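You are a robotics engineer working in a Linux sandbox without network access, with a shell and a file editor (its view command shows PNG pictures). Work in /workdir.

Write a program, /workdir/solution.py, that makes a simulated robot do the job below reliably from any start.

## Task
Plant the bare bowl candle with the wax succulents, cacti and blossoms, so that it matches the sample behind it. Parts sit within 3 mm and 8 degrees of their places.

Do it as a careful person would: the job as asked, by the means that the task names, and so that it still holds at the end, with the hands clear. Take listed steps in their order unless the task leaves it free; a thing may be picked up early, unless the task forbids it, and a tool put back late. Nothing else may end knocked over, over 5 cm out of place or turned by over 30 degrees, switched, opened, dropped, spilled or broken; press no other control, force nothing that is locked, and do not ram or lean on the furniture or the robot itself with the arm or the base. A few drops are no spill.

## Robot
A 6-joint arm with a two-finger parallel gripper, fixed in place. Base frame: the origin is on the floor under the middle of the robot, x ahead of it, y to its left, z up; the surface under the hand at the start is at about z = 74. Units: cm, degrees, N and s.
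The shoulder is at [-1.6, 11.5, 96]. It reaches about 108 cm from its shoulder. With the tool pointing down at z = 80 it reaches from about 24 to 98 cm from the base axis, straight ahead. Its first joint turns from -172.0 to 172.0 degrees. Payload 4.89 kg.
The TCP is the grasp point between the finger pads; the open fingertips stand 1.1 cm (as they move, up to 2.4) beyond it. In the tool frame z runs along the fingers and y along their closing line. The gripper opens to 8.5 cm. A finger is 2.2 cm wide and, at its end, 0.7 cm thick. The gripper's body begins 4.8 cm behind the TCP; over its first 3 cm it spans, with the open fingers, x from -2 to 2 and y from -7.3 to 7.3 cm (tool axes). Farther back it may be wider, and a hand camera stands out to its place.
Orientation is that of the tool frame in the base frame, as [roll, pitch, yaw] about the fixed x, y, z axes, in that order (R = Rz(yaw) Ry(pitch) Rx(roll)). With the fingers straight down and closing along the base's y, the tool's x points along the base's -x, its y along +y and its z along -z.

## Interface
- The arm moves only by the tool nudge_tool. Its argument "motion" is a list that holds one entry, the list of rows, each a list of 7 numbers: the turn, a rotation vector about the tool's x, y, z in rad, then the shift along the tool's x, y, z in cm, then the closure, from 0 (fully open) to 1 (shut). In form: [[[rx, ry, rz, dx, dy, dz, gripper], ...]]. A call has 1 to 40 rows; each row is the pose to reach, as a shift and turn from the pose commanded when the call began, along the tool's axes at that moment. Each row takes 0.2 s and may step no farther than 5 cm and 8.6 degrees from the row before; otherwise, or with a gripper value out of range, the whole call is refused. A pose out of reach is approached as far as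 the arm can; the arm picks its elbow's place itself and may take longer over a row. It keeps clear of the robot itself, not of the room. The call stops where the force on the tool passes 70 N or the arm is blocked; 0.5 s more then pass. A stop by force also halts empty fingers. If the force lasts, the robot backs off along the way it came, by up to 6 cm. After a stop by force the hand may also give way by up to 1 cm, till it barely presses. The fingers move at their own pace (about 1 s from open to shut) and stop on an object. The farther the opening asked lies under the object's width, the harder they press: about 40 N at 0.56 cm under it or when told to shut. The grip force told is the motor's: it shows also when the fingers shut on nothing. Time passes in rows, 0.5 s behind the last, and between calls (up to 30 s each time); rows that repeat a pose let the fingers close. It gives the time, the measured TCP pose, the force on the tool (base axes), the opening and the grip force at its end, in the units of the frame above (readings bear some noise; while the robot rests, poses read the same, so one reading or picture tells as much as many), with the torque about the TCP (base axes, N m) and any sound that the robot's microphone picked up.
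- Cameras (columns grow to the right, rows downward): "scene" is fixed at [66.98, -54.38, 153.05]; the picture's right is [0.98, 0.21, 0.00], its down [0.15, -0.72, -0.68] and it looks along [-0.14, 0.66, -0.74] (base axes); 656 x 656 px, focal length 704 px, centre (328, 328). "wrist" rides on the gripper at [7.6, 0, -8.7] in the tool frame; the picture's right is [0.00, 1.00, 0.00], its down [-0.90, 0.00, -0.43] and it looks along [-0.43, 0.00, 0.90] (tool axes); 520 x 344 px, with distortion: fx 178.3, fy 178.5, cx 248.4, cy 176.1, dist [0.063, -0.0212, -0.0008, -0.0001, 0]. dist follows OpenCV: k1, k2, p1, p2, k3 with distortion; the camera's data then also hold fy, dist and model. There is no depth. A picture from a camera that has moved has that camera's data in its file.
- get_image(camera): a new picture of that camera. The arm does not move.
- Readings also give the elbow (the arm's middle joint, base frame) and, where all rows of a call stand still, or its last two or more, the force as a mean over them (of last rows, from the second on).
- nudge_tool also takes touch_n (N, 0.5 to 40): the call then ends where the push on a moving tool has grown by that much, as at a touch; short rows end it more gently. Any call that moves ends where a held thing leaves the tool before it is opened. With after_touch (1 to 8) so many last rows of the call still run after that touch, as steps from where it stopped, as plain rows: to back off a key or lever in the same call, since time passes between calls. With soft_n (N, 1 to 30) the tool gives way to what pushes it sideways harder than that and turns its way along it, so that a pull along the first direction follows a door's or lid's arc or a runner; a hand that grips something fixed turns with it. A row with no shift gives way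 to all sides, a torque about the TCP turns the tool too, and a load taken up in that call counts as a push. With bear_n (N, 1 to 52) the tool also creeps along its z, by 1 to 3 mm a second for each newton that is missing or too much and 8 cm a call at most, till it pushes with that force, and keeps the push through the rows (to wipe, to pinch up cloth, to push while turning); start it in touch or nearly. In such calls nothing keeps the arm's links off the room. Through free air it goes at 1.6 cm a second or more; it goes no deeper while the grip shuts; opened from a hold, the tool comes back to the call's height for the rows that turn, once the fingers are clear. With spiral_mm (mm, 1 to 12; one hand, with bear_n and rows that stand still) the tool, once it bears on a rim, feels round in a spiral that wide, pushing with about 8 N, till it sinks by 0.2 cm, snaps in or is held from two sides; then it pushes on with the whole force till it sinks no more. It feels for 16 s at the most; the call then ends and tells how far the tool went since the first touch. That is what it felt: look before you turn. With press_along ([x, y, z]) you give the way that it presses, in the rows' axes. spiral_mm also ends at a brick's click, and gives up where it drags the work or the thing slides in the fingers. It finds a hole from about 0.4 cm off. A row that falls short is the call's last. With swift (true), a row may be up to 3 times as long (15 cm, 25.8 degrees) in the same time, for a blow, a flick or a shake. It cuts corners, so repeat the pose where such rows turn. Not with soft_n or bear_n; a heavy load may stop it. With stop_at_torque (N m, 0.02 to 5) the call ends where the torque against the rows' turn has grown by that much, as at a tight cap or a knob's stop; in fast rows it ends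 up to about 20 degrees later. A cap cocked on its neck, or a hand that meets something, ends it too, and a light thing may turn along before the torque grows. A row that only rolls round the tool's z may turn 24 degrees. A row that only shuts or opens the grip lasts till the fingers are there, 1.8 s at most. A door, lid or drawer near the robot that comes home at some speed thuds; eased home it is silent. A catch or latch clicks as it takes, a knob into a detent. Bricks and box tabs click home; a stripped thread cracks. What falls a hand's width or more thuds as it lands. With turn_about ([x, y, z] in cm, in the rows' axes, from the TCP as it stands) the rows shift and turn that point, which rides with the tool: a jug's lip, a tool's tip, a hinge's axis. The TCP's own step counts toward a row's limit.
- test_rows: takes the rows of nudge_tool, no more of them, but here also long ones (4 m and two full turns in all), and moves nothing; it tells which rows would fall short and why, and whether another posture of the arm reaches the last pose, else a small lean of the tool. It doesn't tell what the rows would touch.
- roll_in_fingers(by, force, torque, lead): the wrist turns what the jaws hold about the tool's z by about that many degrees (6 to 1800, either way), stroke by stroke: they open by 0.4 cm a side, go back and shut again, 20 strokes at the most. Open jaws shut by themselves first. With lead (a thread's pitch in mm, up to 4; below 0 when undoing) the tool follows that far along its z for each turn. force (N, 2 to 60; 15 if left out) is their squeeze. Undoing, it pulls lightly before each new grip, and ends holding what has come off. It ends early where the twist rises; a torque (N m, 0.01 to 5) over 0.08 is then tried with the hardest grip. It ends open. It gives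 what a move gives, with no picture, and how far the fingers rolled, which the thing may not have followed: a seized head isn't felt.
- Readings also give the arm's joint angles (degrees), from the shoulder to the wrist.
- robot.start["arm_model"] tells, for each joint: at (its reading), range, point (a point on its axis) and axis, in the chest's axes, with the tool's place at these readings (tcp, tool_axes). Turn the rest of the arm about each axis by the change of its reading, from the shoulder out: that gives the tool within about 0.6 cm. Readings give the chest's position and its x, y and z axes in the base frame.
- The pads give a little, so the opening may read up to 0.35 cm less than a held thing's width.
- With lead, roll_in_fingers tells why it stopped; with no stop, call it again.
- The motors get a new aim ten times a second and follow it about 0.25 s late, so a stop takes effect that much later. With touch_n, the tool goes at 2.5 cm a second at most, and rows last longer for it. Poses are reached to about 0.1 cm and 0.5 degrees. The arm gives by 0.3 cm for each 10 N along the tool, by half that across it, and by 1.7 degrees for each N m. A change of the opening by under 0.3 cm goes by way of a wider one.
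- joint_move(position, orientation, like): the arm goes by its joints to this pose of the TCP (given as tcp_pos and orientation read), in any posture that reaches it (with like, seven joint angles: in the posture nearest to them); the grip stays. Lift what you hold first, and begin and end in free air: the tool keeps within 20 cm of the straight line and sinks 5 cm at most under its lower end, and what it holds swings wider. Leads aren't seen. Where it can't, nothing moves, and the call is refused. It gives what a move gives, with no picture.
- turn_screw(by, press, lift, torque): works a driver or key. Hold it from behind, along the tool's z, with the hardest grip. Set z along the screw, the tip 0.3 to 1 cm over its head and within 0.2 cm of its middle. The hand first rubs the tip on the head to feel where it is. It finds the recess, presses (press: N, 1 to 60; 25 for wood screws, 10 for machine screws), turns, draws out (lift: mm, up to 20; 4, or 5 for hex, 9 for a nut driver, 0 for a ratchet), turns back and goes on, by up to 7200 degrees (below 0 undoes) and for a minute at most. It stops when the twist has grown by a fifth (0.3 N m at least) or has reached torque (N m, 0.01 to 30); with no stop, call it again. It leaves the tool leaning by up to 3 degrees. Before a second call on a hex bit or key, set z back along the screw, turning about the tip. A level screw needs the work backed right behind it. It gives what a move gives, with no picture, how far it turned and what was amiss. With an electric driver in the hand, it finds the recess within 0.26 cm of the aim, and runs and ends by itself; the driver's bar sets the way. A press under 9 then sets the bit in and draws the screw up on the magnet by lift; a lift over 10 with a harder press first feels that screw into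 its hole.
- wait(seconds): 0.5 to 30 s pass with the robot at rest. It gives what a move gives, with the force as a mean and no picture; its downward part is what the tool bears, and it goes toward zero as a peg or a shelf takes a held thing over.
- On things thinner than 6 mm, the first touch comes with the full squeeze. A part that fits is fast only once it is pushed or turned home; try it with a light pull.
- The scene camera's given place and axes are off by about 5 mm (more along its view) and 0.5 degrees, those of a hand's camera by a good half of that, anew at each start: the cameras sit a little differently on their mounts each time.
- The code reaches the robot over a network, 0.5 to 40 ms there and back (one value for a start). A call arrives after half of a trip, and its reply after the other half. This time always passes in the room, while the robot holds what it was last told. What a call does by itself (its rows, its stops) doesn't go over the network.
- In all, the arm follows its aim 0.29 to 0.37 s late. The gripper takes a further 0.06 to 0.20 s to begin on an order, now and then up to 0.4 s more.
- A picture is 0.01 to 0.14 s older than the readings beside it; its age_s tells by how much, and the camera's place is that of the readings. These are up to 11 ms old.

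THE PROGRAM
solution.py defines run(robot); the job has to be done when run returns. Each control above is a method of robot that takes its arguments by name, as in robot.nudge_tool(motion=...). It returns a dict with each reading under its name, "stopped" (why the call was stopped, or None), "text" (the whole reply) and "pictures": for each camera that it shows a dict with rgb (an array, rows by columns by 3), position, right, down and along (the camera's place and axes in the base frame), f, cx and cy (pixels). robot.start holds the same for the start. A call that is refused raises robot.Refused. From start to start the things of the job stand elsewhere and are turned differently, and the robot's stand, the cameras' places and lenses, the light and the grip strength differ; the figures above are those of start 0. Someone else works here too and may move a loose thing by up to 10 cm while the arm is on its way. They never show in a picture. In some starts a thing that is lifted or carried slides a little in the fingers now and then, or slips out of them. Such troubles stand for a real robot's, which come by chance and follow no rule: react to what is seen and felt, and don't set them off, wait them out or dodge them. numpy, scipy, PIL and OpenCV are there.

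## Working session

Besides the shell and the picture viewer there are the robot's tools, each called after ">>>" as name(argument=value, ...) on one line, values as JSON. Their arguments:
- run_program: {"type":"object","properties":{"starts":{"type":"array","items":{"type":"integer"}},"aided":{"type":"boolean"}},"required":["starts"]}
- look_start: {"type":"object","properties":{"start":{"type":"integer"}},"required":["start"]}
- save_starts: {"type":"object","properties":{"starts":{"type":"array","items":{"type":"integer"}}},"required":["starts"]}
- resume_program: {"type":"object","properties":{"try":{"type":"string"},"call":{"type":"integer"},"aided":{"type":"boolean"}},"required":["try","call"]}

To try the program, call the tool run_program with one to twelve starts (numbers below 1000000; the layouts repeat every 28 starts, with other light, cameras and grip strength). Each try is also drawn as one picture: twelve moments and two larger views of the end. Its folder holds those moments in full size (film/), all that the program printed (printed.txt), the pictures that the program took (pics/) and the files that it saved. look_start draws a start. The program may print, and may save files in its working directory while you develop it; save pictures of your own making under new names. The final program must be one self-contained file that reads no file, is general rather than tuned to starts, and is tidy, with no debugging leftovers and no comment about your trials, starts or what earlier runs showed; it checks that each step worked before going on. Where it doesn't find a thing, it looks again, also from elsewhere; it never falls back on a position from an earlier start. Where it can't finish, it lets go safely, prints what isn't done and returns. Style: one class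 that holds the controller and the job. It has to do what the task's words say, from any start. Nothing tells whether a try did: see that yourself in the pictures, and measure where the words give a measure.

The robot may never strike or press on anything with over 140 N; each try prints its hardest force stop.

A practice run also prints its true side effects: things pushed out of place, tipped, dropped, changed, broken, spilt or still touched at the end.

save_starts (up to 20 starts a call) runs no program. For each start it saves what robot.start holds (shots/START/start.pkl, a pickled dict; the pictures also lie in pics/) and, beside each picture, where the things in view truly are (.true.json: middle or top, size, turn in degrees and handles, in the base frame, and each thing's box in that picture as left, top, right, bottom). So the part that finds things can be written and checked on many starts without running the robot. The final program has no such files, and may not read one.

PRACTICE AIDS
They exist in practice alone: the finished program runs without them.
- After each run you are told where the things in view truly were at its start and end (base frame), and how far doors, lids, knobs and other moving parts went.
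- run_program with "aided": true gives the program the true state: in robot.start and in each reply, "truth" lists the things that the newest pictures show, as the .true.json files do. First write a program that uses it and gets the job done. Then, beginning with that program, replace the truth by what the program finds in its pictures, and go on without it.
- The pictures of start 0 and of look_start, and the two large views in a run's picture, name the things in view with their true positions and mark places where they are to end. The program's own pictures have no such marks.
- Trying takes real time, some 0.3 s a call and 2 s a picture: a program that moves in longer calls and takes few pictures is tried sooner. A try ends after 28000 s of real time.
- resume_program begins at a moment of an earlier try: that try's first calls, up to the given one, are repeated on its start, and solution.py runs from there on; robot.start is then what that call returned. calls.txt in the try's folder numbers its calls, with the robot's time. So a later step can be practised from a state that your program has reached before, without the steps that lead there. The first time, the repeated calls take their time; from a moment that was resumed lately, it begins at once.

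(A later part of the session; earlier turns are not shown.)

>>> run_program(starts=[560,561,562,563,564,565,566,567,568,569,570,571], aided=false)

```text
start 560: the program ran to its end; ended at 806 s after 476 calls; force stops 0; side effects: none; picture: runs/025_start560/film.png
truly, at the start (base frame, cm): green wax succulent middle [63.3, -13.0, 77.1], turned -90.0 degrees; purple wax succulent middle [63.3, 21.0, 77.0], turned -90.0 degrees; teal wax succulent middle [63.3, -22.0, 77.0], turned -90.0 degrees; pink wax ball cactus middle [47.2, 4.9, 77.0], turned -30.0 degrees; yellow wax succulent middle [55.3, 21.0, 77.0], turned -90.0 degrees; orange wax ball cactus middle [43.5, -20.6, 75.6], turned -35.0 degrees; red wax succulent middle [67.0, 24.5, 76.7], turned -22.0 degrees; blue wax succulent middle [53.1, -11.1, 76.2], turned 13.0 degrees; green wax column cactus middle [79.6, 28.9, 78.6], turned -75.0 degrees; pink wax blossom middle [71.3, 21.0, 76.7], turned -90.0 degrees; white wax blossom middle [55.3, -22.0, 76.7], turned -90.0 degrees; bare bowl candle middle [62.8, 4.0, 77.3], turned -90.0 degrees; bowl candle board middle [62.3, 4.0, 75.4], turned -90.0 degrees
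truly, at the end (base frame, cm): green wax succulent middle [56.5, 1.5, 79.8], turned -89.0 degrees; purple wax succulent middle [60.1, -2.1, 79.7], turned -90.0 degrees; teal wax succulent middle [65.1, -2.1, 79.7], turned -90.0 degrees; pink wax ball cactus middle [68.7, 1.5, 81.0], turned 12.0 degrees; yellow wax succulent middle [68.7, 6.5, 79.7], turned -90.0 degrees; orange wax ball cactus middle [65.1, 10.1, 81.0], turned -142.0 degrees; red wax succulent middle [60.0, 10.1, 79.8], turned -89.0 degrees; blue wax succulent middle [56.4, 6.4, 79.8], turned -89.0 degrees; green wax column cactus middle [62.6, 4.0, 82.6], turned -89.0 degrees; pink wax blossom middle [62.7, 4.0, 85.9], turned -87.0 degrees; white wax blossom middle [68.7, 1.4, 82.7], turned -92.0 degrees; bare bowl candle middle [62.6, 4.0, 77.3], turned -90.0 degrees; bowl candle board middle [62.3, 4.0, 75.4], turned -90.0 degrees
All parts are planted as in the sample.

start 561: the program ran to its end; ended at 707 s after 411 calls; force stops 0; side effects: none; picture: runs/025_start561/film.png
truly, at the start (base frame, cm): green wax succulent middle [63.3, -13.0, 77.1], turned -90.0 degrees; purple wax succulent middle [63.3, 21.0, 77.0], turned -90.0 degrees; teal wax succulent middle [64.5, -19.5, 76.2], turned 85.0 degrees; pink wax ball cactus middle [76.9, 35.5, 77.0], turned 136.0 degrees; yellow wax succulent middle [55.3, 21.0, 77.0], turned -90.0 degrees; orange wax ball cactus middle [71.8, -19.2, 77.9], turned -132.0 degrees; red wax succulent middle [77.9, 24.6, 75.8], turned 66.0 degrees; blue wax succulent middle [55.3, -13.0, 77.1], turned -90.0 degrees; green wax column cactus middle [64.2, 39.9, 78.6], turned 159.0 degrees; pink wax blossom middle [71.3,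 21.0, 76.7], turned -90.0 degrees; white wax blossom middle [55.3, -22.0, 76.7], turned -90.0 degrees; bare bowl candle middle [62.8, 4.0, 77.3], turned -90.0 degrees; bowl candle board middle [62.3, 4.0, 75.4], turned -90.0 degrees; sample bowl candle middle [87.8, 9.9, 81.7], turned -92.0 degrees
truly, at the end (base frame, cm): green wax succulent middle [56.7, 1.4, 79.8], turned -90.0 degrees; purple wax succulent middle [60.3, -2.1, 79.7], turned -91.0 degrees; teal wax succulent middle [65.3, -2.1, 79.7], turned -90.0 degrees; pink wax ball cactus middle [69.0, 1.5, 81.0], turned 140.0 degrees; yellow wax succulent middle [68.9, 6.6, 79.7], turned -87.0 degrees; orange wax ball cactus middle [65.4, 10.1, 81.0], turned 167.0 degrees; red wax succulent middle [60.3, 10.1, 79.8], turned -89.0 degrees; blue wax succulent middle [56.8, 6.5, 79.8], turned -90.0 degrees; green wax column cactus middle [62.8, 4.0, 82.6], turned 116.0 degrees; pink wax blossom middle [62.8, 4.0, 85.9], turned -90.0 degrees; white wax blossom middle [68.9, 1.5, 82.7], turned -90.0 degrees; bare bowl candle middle [62.8, 4.0, 77.3], turned -90.0 degrees; bowl candle board middle [62.3, 4.0, 75.4], turned -90.0 degrees
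All parts are planted as in the sample.

start 562: the program ran to its end; ended at 731 s after 433 calls; force stops 0; side effects: none; picture: runs/025_start562/film.png
truly, at the start (base frame, cm): green wax succulent middle [75.2, 28.5, 77.1], turned -45.0 degrees; purple wax succulent middle [51.1, 52.5, 77.0], turned -45.0 degrees; teal wax succulent middle [78.8, 22.1, 76.2], turned 104.0 degrees; pink wax ball cactus middle [37.3, 41.1, 77.0], turned 140.0 degrees; yellow wax succulent middle [45.5, 46.9, 77.0], turned -45.0 degrees; orange wax ball cactus middle [87.3, 30.4, 77.9], turned -125.0 degrees; red wax succulent middle [50.4, 64.6, 77.1], turned -45.0 degrees; blue wax succulent middle [63.1, 17.1, 75.8], turned -9.0 degrees; green wax column cactus middle [58.0, 70.6, 78.6], turned -17.0 degrees; pink wax blossom middle [56.8, 58.2, 76.7], turned -45.0 degrees; white wax blossom middle [75.9, 16.5, 76.7], turned -45.0 degrees; bare bowl candle middle [62.8, 40.2, 77.3], turned -45.0 degrees; bowl candle board middle [62.4, 39.8, 75.4], turned -45.0 degrees
truly, at the end (base frame, cm): green wax succulent middle [60.3, 34.0, 79.8], turned -44.0 degrees; purple wax succulent middle [65.4, 34.1, 79.7], turned -45.0 degrees; teal wax succulent middle [69.0, 37.6, 79.7], turned -46.0 degrees; pink wax ball cactus middle [69.0, 42.7, 81.0], turned -173.0 degrees; yellow wax succulent middle [65.4, 46.2, 79.7], turned -45.0 degrees; orange wax ball cactus middle [60.3, 46.2, 81.0], turned 60.0 degrees; red wax succulent middle [56.8, 42.6, 79.8], turned -45.0 degrees; blue wax succulent middle [56.8, 37.6, 79.8], turned -46.0 degrees; green wax column cactus middle [62.9, 40.2, 82.6], turned -45.0 degrees; pink wax blossom middle [63.0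, 40.1, 85.9], turned -46.0 degrees; white wax blossom middle [69.0, 42.6, 82.7], turned -46.0 degrees; bare bowl candle middle [62.8, 40.2, 77.3], turned -45.0 degrees; bowl candle board middle [62.5, 39.8, 75.4], turned -45.0 degrees
All parts are planted as in the sample.

start 563: the program ran to its end; ended at 930 s after 538 calls; force stops 0; side effects: none; picture: runs/025_start563/film.png
truly, at the start (base frame, cm): green wax succulent middle [75.2, 21.5, 77.1], turned -45.0 degrees; purple wax succulent middle [51.1, 45.5, 77.0], turned -45.0 degrees; teal wax succulent middle [83.8, 21.5, 76.6], turned 113.0 degrees; pink wax ball cactus middle [35.3, 42.5, 77.9], turned -24.0 degrees; yellow wax succulent middle [46.3, 42.5, 76.2], turned -9.0 degrees; orange wax ball cactus middle [81.1, 2.8, 77.0], turned -167.0 degrees; red wax succulent middle [52.1, 50.6, 76.7], turned -84.0 degrees; blue wax succulent middle [72.1, 19.7, 76.8], turned 21.0 degrees; green wax column cactus middle [38.1, 49.5, 76.4], turned -109.0 degrees; pink wax blossom middle [56.8, 51.1, 76.7], turned -45.0 degrees; white wax blossom middle [75.9, 9.4, 76.7], turned -45.0 degrees; bare bowl candle middle [62.8, 33.1, 77.3], turned -45.0 degrees; bowl candle board middle [62.4, 32.7, 75.4], turned -45.0 degrees
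truly, at the end (base frame, cm): green wax succulent middle [60.3, 27.0, 79.8], turned -45.0 degrees; purple wax succulent middle [65.4, 27.1, 79.7], turned -45.0 degrees; teal wax succulent middle [68.9, 30.5, 79.7], turned -46.0 degrees; pink wax ball cactus middle [68.9, 35.7, 81.0], turned -71.0 degrees; yellow wax succulent middle [65.4, 39.2, 79.7], turned -44.0 degrees; orange wax ball cactus middle [60.3, 39.2, 81.0], turned -122.0 degrees; red wax succulent middle [56.7, 35.7, 79.8], turned -43.0 degrees; blue wax succulent middle [56.8, 30.6, 79.8], turned -45.0 degrees; green wax column cactus middle [62.8, 33.1, 82.6], turned -96.0 degrees; pink wax blossom middle [62.8, 33.1, 85.9], turned -45.0 degrees; white wax blossom middle [68.9, 35.6, 82.7], turned -46.0 degrees; bare bowl candle middle [62.8, 33.1, 77.3], turned -45.0 degrees; bowl candle board middle [62.4, 32.7, 75.4], turned -45.0 degrees
All parts are planted as in the sample.

start 564: the program ran to its end; ended at 595 s after 374 calls; force stops 0; side effects: none; picture: runs/025_start564/film.png
truly, at the start (base frame, cm): green wax succulent middle [63.3, -23.0, 77.1], turned -90.0 degrees; purple wax succulent middle [63.3, 11.0, 77.0], turned -90.0 degrees; teal wax succulent middle [63.3, -32.0, 77.0], turned -90.0 degrees; pink wax ball cactus middle [77.4, 27.4, 77.0], turned -166.0 degrees; yellow wax succulent middle [55.3, 11.0, 77.0], turned -90.0 degrees; orange wax ball cactus middle [55.0, -38.9, 77.9], turned 91.0 degrees; red wax succulent middle [71.3, 20.0, 77.1], turned -90.0 degrees; blue wax succulent middle [55.3, -23.0, 77.1], turned -90.0 degrees; green wax column cactus middle [67.0, 29.3, 78.6], turned -115.0 degrees; pink wax blossom middle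 [71.3, 11.0, 76.7], turned -90.0 degrees; white wax blossom middle [55.3, -32.0, 76.7], turned -90.0 degrees; bare bowl candle middle [62.8, -6.0, 77.3], turned -90.0 degrees; bowl candle board middle [62.3, -6.0, 75.4], turned -90.0 degrees
truly, at the end (base frame, cm): green wax succulent middle [56.7, -8.6, 79.8], turned -90.0 degrees; purple wax succulent middle [60.3, -12.1, 79.7], turned -90.0 degrees; teal wax succulent middle [65.4, -12.1, 79.7], turned -90.0 degrees; pink wax ball cactus middle [69.0, -8.5, 81.0], turned -142.0 degrees; yellow wax succulent middle [68.9, -3.5, 79.7], turned -90.0 degrees; orange wax ball cactus middle [65.4, 0.1, 81.0], turned 114.0 degrees; red wax succulent middle [60.3, 0.1, 79.8], turned -90.0 degrees; blue wax succulent middle [56.7, -3.5, 79.8], turned -93.0 degrees; green wax column cactus middle [62.9, -6.0, 82.6], turned -142.0 degrees; pink wax blossom middle [62.8, -6.1, 85.9], turned -89.0 degrees; white wax blossom middle [69.0, -8.6, 82.7], turned -91.0 degrees; bare bowl candle middle [62.8, -6.0, 77.3], turned -90.0 degrees; bowl candle board middle [62.3, -6.0, 75.4], turned -90.0 degrees
All parts are planted as in the sample.

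start 565: the program ran to its end; ended at 590 s after 370 calls; force stops 0; side effects: none; picture: runs/025_start565/film.png
truly, at the start (base frame, cm): green wax succulent middle [68.3, -3.0, 77.1], turned -90.0 degrees; purple wax succulent middle [68.3, 31.0, 77.0], turned -90.0 degrees; teal wax succulent middle [68.3, -12.0, 77.0], turned -90.0 degrees; pink wax ball cactus middle [63.7, 37.6, 77.9], turned -73.0 degrees; yellow wax succulent middle [57.8, 29.8, 76.2], turned -78.0 degrees; orange wax ball cactus middle [64.7, -17.6, 77.9], turned -25.0 degrees; red wax succulent middle [76.3, 40.0, 77.1], turned -90.0 degrees; blue wax succulent middle [60.3, -3.0, 77.1], turned -90.0 degrees; green wax column cactus middle [51.8, 21.6, 78.6], turned 149.0 degrees; pink wax blossom middle [76.3, 31.0, 76.7], turned -90.0 degrees; white wax blossom middle [60.3, -12.0, 76.7], turned -90.0 degrees; bare bowl candle middle [67.8, 14.0, 77.3], turned -90.0 degrees; bowl candle board middle [67.3, 14.0, 75.4], turned -90.0 degrees
truly, at the end (base frame, cm): green wax succulent middle [61.7, 11.5, 79.8], turned -89.0 degrees; purple wax succulent middle [65.3, 8.0, 79.7], turned -90.0 degrees; teal wax succulent middle [70.4, 7.9, 79.7], turned -90.0 degrees; pink wax ball cactus middle [73.9, 11.4, 81.0], turned -12.0 degrees; yellow wax succulent middle [73.9, 16.5, 79.7], turned -90.0 degrees; orange wax ball cactus middle [70.3, 20.1, 81.0], turned 38.0 degrees; red wax succulent middle [65.3, 20.1, 79.8], turned -90.0 degrees; blue wax succulent middle [61.8, 16.5, 79.8], turned -90.0 degrees; green wax column cactus middle [67.8, 14.0, 82.6], turned 141.0 degrees; pink wax blossom middle [67.9, 14.0, 85.9], turned -91.0 degrees;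 white wax blossom middle [73.9, 11.4, 82.7], turned -89.0 degrees; bare bowl candle middle [67.8, 14.0, 77.3], turned -90.0 degrees; bowl candle board middle [67.3, 14.0, 75.4], turned -90.0 degrees
All parts are planted as in the sample.

start 566: the program ran to its end; ended at 731 s after 430 calls; force stops 0; side effects: none; picture: runs/025_start566/film.png
truly, at the start (base frame, cm): green wax succulent middle [63.3, -13.0, 77.1], turned -90.0 degrees; purple wax succulent middle [60.5, 20.7, 76.2], turned -76.0 degrees; teal wax succulent middle [63.3, -22.0, 77.0], turned -90.0 degrees; pink wax ball cactus middle [47.2, 24.8, 77.0], turned -36.0 degrees; yellow wax succulent middle [55.3, 21.0, 77.0], turned -90.0 degrees; orange wax ball cactus middle [74.7, -19.8, 77.9], turned 114.0 degrees; red wax succulent middle [69.5, 23.3, 76.7], turned 92.0 degrees; blue wax succulent middle [55.3, -13.0, 77.1], turned -90.0 degrees; green wax column cactus middle [63.9, 39.3, 78.6], turned -23.0 degrees; pink wax blossom middle [71.4, 21.0, 76.7], turned -71.0 degrees; white wax blossom middle [55.3, -22.0, 76.7], turned -90.0 degrees
truly, at the end (base frame, cm): green wax succulent middle [56.7, 1.5, 79.8], turned -92.0 degrees; purple wax succulent middle [60.3, -2.1, 79.7], turned -90.0 degrees; teal wax succulent middle [65.3, -2.1, 79.7], turned -90.0 degrees; pink wax ball cactus middle [68.9, 1.4, 81.0], turned -90.0 degrees; yellow wax succulent middle [68.9, 6.5, 79.7], turned -90.0 degrees; orange wax ball cactus middle [65.4, 10.0, 81.0], turned -64.0 degrees; red wax succulent middle [60.4, 10.1, 79.8], turned -89.0 degrees; blue wax succulent middle [56.8, 6.5, 79.8], turned -90.0 degrees; green wax column cactus middle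 [62.9, 4.0, 82.6], turned -64.0 degrees; pink wax blossom middle [62.9, 3.9, 85.9], turned -94.0 degrees; white wax blossom middle [68.9, 1.4, 82.7], turned -90.0 degrees; bare bowl candle middle [62.8, 4.0, 77.3], turned -90.0 degrees; bowl candle board middle [62.3, 4.0, 75.4], turned -90.0 degrees
All parts are planted as in the sample.

start 567: the program ran to its end; ended at 664 s after 423 calls; force stops 0; side effects: none; picture: runs/025_start567/film.png
truly, at the start (base frame, cm): green wax succulent middle [63.3, -13.0, 77.1], turned -90.0 degrees; purple wax succulent middle [63.3, 21.0, 77.0], turned -90.0 degrees; teal wax succulent middle [63.3, -22.0, 77.0], turned -90.0 degrees; pink wax ball cactus middle [51.7, 29.5, 77.9], turned 57.0 degrees; yellow wax succulent middle [55.3, 21.0, 77.0], turned -90.0 degrees; orange wax ball cactus middle [72.2, -22.0, 77.9], turned -2.0 degrees; red wax succulent middle [71.3, 30.0, 77.1], turned -90.0 degrees; blue wax succulent middle [55.3, -13.0, 77.1], turned -90.0 degrees; green wax column cactus middle [57.8, 26.6, 76.4], turned 102.0 degrees; pink wax blossom middle [71.3, 21.0, 76.7], turned -90.0 degrees; white wax blossom middle [55.3, -22.0, 76.7], turned -90.0 degrees; bare bowl candle middle [62.8, 4.0, 77.3], turned -90.0 degrees; bowl candle board middle [62.3, 4.0, 75.4], turned -90.0 degrees
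truly, at the end (base frame, cm): green wax succulent middle [56.7, 1.5, 79.8], turned -93.0 degrees; purple wax succulent middle [60.3, -2.1, 79.7], turned -88.0 degrees; teal wax succulent middle [65.4, -2.1, 79.7], turned -90.0 degrees; pink wax ball cactus middle [68.9, 1.5, 81.0], turned 64.0 degrees; yellow wax succulent middle [68.9, 6.6, 79.7], turned -91.0 degrees; orange wax ball cactus middle [65.4, 10.1, 81.0], turned 14.0 degrees; red wax succulent middle [60.3, 10.1, 79.8], turned -89.0 degrees; blue wax succulent middle [56.7, 6.5, 79.8], turned -90.0 degrees; green wax column cactus middle [62.9, 4.0, 82.6], turned 141.0 degrees; pink wax blossom middle [62.8, 3.9, 85.9], turned -91.0 degrees; white wax blossom middle [69.0, 1.4, 82.7], turned -90.0 degrees; bare bowl candle middle [62.8, 4.0, 77.3], turned -90.0 degrees; bowl candle board middle [62.3, 4.0, 75.4], turned -90.0 degrees
All parts are planted as in the sample.

start 568: the program ran to its end; ended at 635 s after 390 calls; force stops 0; side effects: none; picture: runs/025_start568/film.png
truly, at the start (base frame, cm): green wax succulent middle [68.5, -17.5, 76.7], turned -58.0 degrees; purple wax succulent middle [63.3, 21.0, 77.0], turned -90.0 degrees; teal wax succulent middle [63.3, -22.0, 77.0], turned -90.0 degrees; pink wax ball cactus middle [46.9, 0.9, 77.0], turned -52.0 degrees; yellow wax succulent middle [55.3, 21.0, 77.0], turned -90.0 degrees; orange wax ball cactus middle [55.1, -29.8, 77.9], turned 173.0 degrees; red wax succulent middle [71.3, 30.0, 77.1], turned -90.0 degrees; blue wax succulent middle [55.3, -13.0, 77.1], turned -90.0 degrees; green wax column cactus middle [78.8, 34.1, 78.6], turned -77.0 degrees; pink wax blossom middle [71.3, 21.0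, 76.7], turned -90.0 degrees; white wax blossom middle [55.3, -22.0, 76.7], turned -90.0 degrees
truly, at the end (base frame, cm): green wax succulent middle [56.8, 1.5, 79.8], turned -90.0 degrees; purple wax succulent middle [60.3, -2.1, 79.7], turned -89.0 degrees; teal wax succulent middle [65.4, -2.1, 79.7], turned -90.0 degrees; pink wax ball cactus middle [68.9, 1.5, 81.0], turned -13.0 degrees; yellow wax succulent middle [69.0, 6.5, 79.7], turned -90.0 degrees; orange wax ball cactus middle [65.4, 10.1, 81.0], turned -142.0 degrees; red wax succulent middle [60.3, 10.1, 79.8], turned -90.0 degrees; blue wax succulent middle [56.8, 6.5, 79.8], turned -90.0 degrees; green wax column cactus middle [62.9, 4.0, 82.6], turned -90.0 degrees; pink wax blossom middle [62.9, 4.0, 85.9], turned -90.0 degrees; white wax blossom middle [68.8, 1.4, 82.7], turned -88.0 degrees; bare bowl candle middle [62.8, 4.0, 77.3], turned -90.0 degrees; bowl candle board middle [62.3, 4.0, 75.4], turned -90.0 degrees
All parts are planted as in the sample.

start 569: the program ran to its end; ended at 630 s after 388 calls; force stops 0; side effects: none; picture: runs/025_start569/film.png
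truly, at the start (base frame, cm): green wax succulent middle [63.3, -13.0, 77.1], turned -90.0 degrees; purple wax succulent middle [63.3, 21.0, 77.0], turned -90.0 degrees; teal wax succulent middle [65.6, -20.3, 76.2], turned -19.0 degrees; pink wax ball cactus middle [80.2, 24.8, 77.0], turned -113.0 degrees; yellow wax succulent middle [55.3, 21.0, 77.0], turned -90.0 degrees; orange wax ball cactus middle [71.1, -25.5, 77.9], turned -34.0 degrees; red wax succulent middle [73.3, 26.2, 76.7], turned -95.0 degrees; blue wax succulent middle [55.3, -13.0, 77.1], turned -90.0 degrees; green wax column cactus middle [60.1, 30.6, 76.4], turned -177.0 degrees; pink wax blossom middle [71.3, 21.0, 76.7], turned -90.0 degrees; white wax blossom middle [55.3, -22.0, 76.7], turned -90.0 degrees; bare bowl candle middle [62.8, 4.0, 77.3], turned -90.0 degrees; bowl candle board middle [62.3, 4.0, 75.4], turned -90.0 degrees
truly, at the end (base frame, cm): green wax succulent middle [56.8, 1.4, 79.8], turned -90.0 degrees; purple wax succulent middle [60.3, -2.1, 79.7], turned -88.0 degrees; teal wax succulent middle [65.4, -2.1, 79.7], turned -90.0 degrees; pink wax ball cactus middle [68.9, 1.4, 81.0], turned -90.0 degrees; yellow wax succulent middle [69.0, 6.5, 79.7], turned -90.0 degrees; orange wax ball cactus middle [65.4, 10.1, 81.0], turned -13.0 degrees; red wax succulent middle [60.3, 10.1, 79.8], turned -90.0 degrees; blue wax succulent middle [56.7, 6.5, 79.8], turned -91.0 degrees; green wax column cactus middle [62.9, 4.0, 82.6], turned 116.0 degrees; pink wax blossom middle [62.8, 3.9, 85.9], turned -90.0 degrees; white wax blossom middle [68.9, 1.4, 82.7], turned -90.0 degrees; bare bowl candle middle [62.8, 4.0, 77.3], turned -90.0 degrees; bowl candle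 board middle [62.3, 4.0, 75.4], turned -90.0 degrees
All parts are planted as in the sample.

start 570: the program ran to its end; ended at 610 s after 376 calls; force stops 0; side effects: none; picture: runs/025_start570/film.png
truly, at the start (base frame, cm): green wax succulent middle [63.3, -13.0, 77.1], turned -90.0 degrees; purple wax succulent middle [63.3, 21.0, 77.0], turned -90.0 degrees; teal wax succulent middle [63.3, -22.0, 77.0], turned -90.0 degrees; pink wax ball cactus middle [52.6, 33.5, 77.9], turned -169.0 degrees; yellow wax succulent middle [57.0, 23.3, 76.2], turned 176.0 degrees; orange wax ball cactus middle [66.0, -31.3, 77.0], turned 101.0 degrees; red wax succulent middle [71.3, 30.0, 77.1], turned -90.0 degrees; blue wax succulent middle [55.3, -13.0, 77.1], turned -90.0 degrees; green wax column cactus middle [47.0, 26.5, 78.6], turned 147.0 degrees; pink wax blossom middle [71.3, 21.0, 76.7], turned -90.0 degrees; white wax blossom middle [55.3, -22.0, 76.7], turned -90.0 degrees
truly, at the end (base frame, cm): green wax succulent middle [56.7, 1.5, 79.8], turned -91.0 degrees; purple wax succulent middle [60.3, -2.1, 79.7], turned -90.0 degrees; teal wax succulent middle [65.3, -2.1, 79.7], turned -91.0 degrees; pink wax ball cactus middle [68.9, 1.4, 81.0], turned 168.0 degrees; yellow wax succulent middle [68.9, 6.5, 79.7], turned -90.0 degrees; orange wax ball cactus middle [65.4, 10.1, 81.0], turned 141.0 degrees; red wax succulent middle [60.3, 10.1, 79.8], turned -89.0 degrees; blue wax succulent middle [56.8, 6.5, 79.8], turned -89.0 degrees; green wax column cactus middle [62.8, 3.9, 82.6], turned 116.0 degrees; pink wax blossom middle [62.9, 4.0, 85.9], turned -85.0 degrees; white wax blossom middle [68.9, 1.3, 82.7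], turned -90.0 degrees; bare bowl candle middle [62.8, 4.0, 77.3], turned -90.0 degrees; bowl candle board middle [62.3, 4.0, 75.4], turned -90.0 degrees
All parts are planted as in the sample.

start 571: the program ran to its end; ended at 733 s after 434 calls; force stops 0; side effects: none; picture: runs/025_start571/film.png
truly, at the start (base frame, cm): green wax succulent middle [68.9, -18.5, 76.7], turned -32.0 degrees; purple wax succulent middle [68.3, 21.0, 77.0], turned -90.0 degrees; teal wax succulent middle [65.2, -28.0, 76.6], turned -131.0 degrees; pink wax ball cactus middle [57.4, 30.7, 77.9], turned -11.0 degrees; yellow wax succulent middle [60.3, 21.0, 77.0], turned -90.0 degrees; orange wax ball cactus middle [81.5, -21.6, 77.0], turned -163.0 degrees; red wax succulent middle [76.3, 30.0, 77.1], turned -90.0 degrees; blue wax succulent middle [60.3, -13.0, 77.1], turned -90.0 degrees; green wax column cactus middle [84.5, 19.7, 78.6], turned 172.0 degrees; pink wax blossom middle [76.3, 21.0, 76.7], turned -90.0 degrees; white wax blossom middle [60.3, -22.0, 76.7], turned -90.0 degrees; bare bowl candle middle [67.8, 4.0, 77.3], turned -90.0 degrees; bowl candle board middle [67.3, 4.0, 75.4], turned -90.0 degrees
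truly, at the end (base frame, cm): green wax succulent middle [61.8, 1.5, 79.8], turned -90.0 degrees; purple wax succulent middle [65.3, -2.1, 79.7], turned -89.0 degrees; teal wax succulent middle [70.4, -2.0, 79.7], turned -90.0 degrees; pink wax ball cactus middle [73.9, 1.5, 81.0], turned 65.0 degrees; yellow wax succulent middle [73.9, 6.6, 79.7], turned -90.0 degrees; orange wax ball cactus middle [70.3, 10.2, 81.0], turned -141.0 degrees; red wax succulent middle [65.3, 10.1, 79.8], turned -90.0 degrees; blue wax succulent middle [61.7, 6.6, 79.8], turned -92.0 degrees; green wax column cactus middle [67.8, 4.0, 82.6], turned 166.0 degrees; pink wax blossom middle [67.7, 4.1, 85.9], turned -90.0 degrees; white wax blossom middle [73.8, 1.4, 82.7], turned -88.0 degrees; bare bowl candle middle [67.8, 4.0, 77.3], turned -90.0 degrees; bowl candle board middle [67.3, 4.0, 75.4], turned -90.0 degrees
All parts are planted as in the sample.
```

View /workdir/runs/025_start563/film.png

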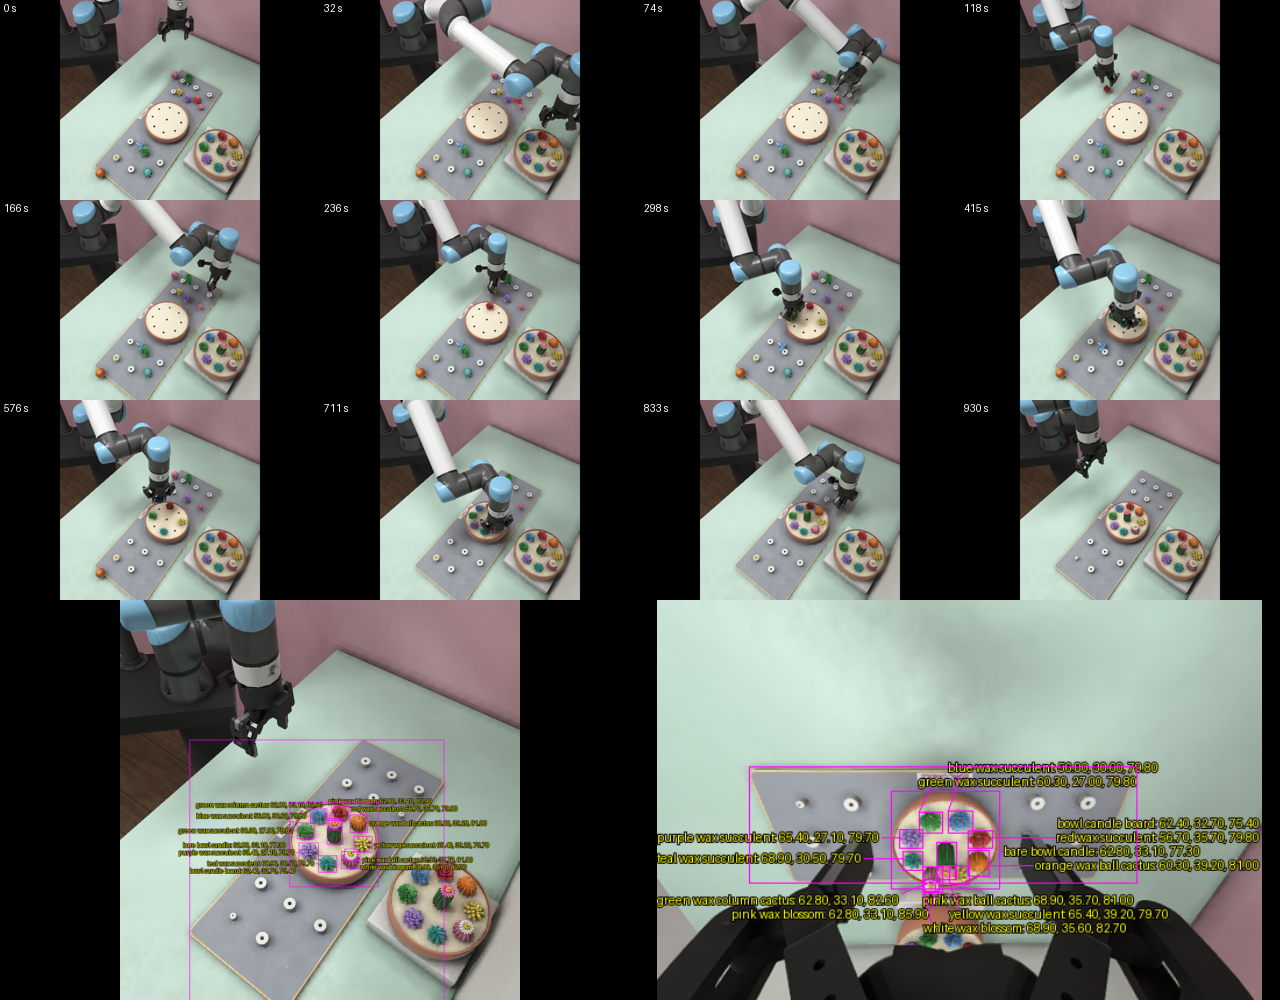

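```bash
cd /workdir; ls runs/025_start563 runs/025_start563/film; cmp solution.py dev/solution_025.py && echo same
```

```text
runs/025_start563:
calls.txt
film
film.png
pics
printed.txt
solution.py

runs/025_start563/film:
00_0s.png
01_32s.png
02_74s.png
03_118s.png
04_166s.png
05_236s.png
06_298s.png
07_415s.png
08_576s.png
09_711s.png
10_833s.png
11_930s.png
same
```

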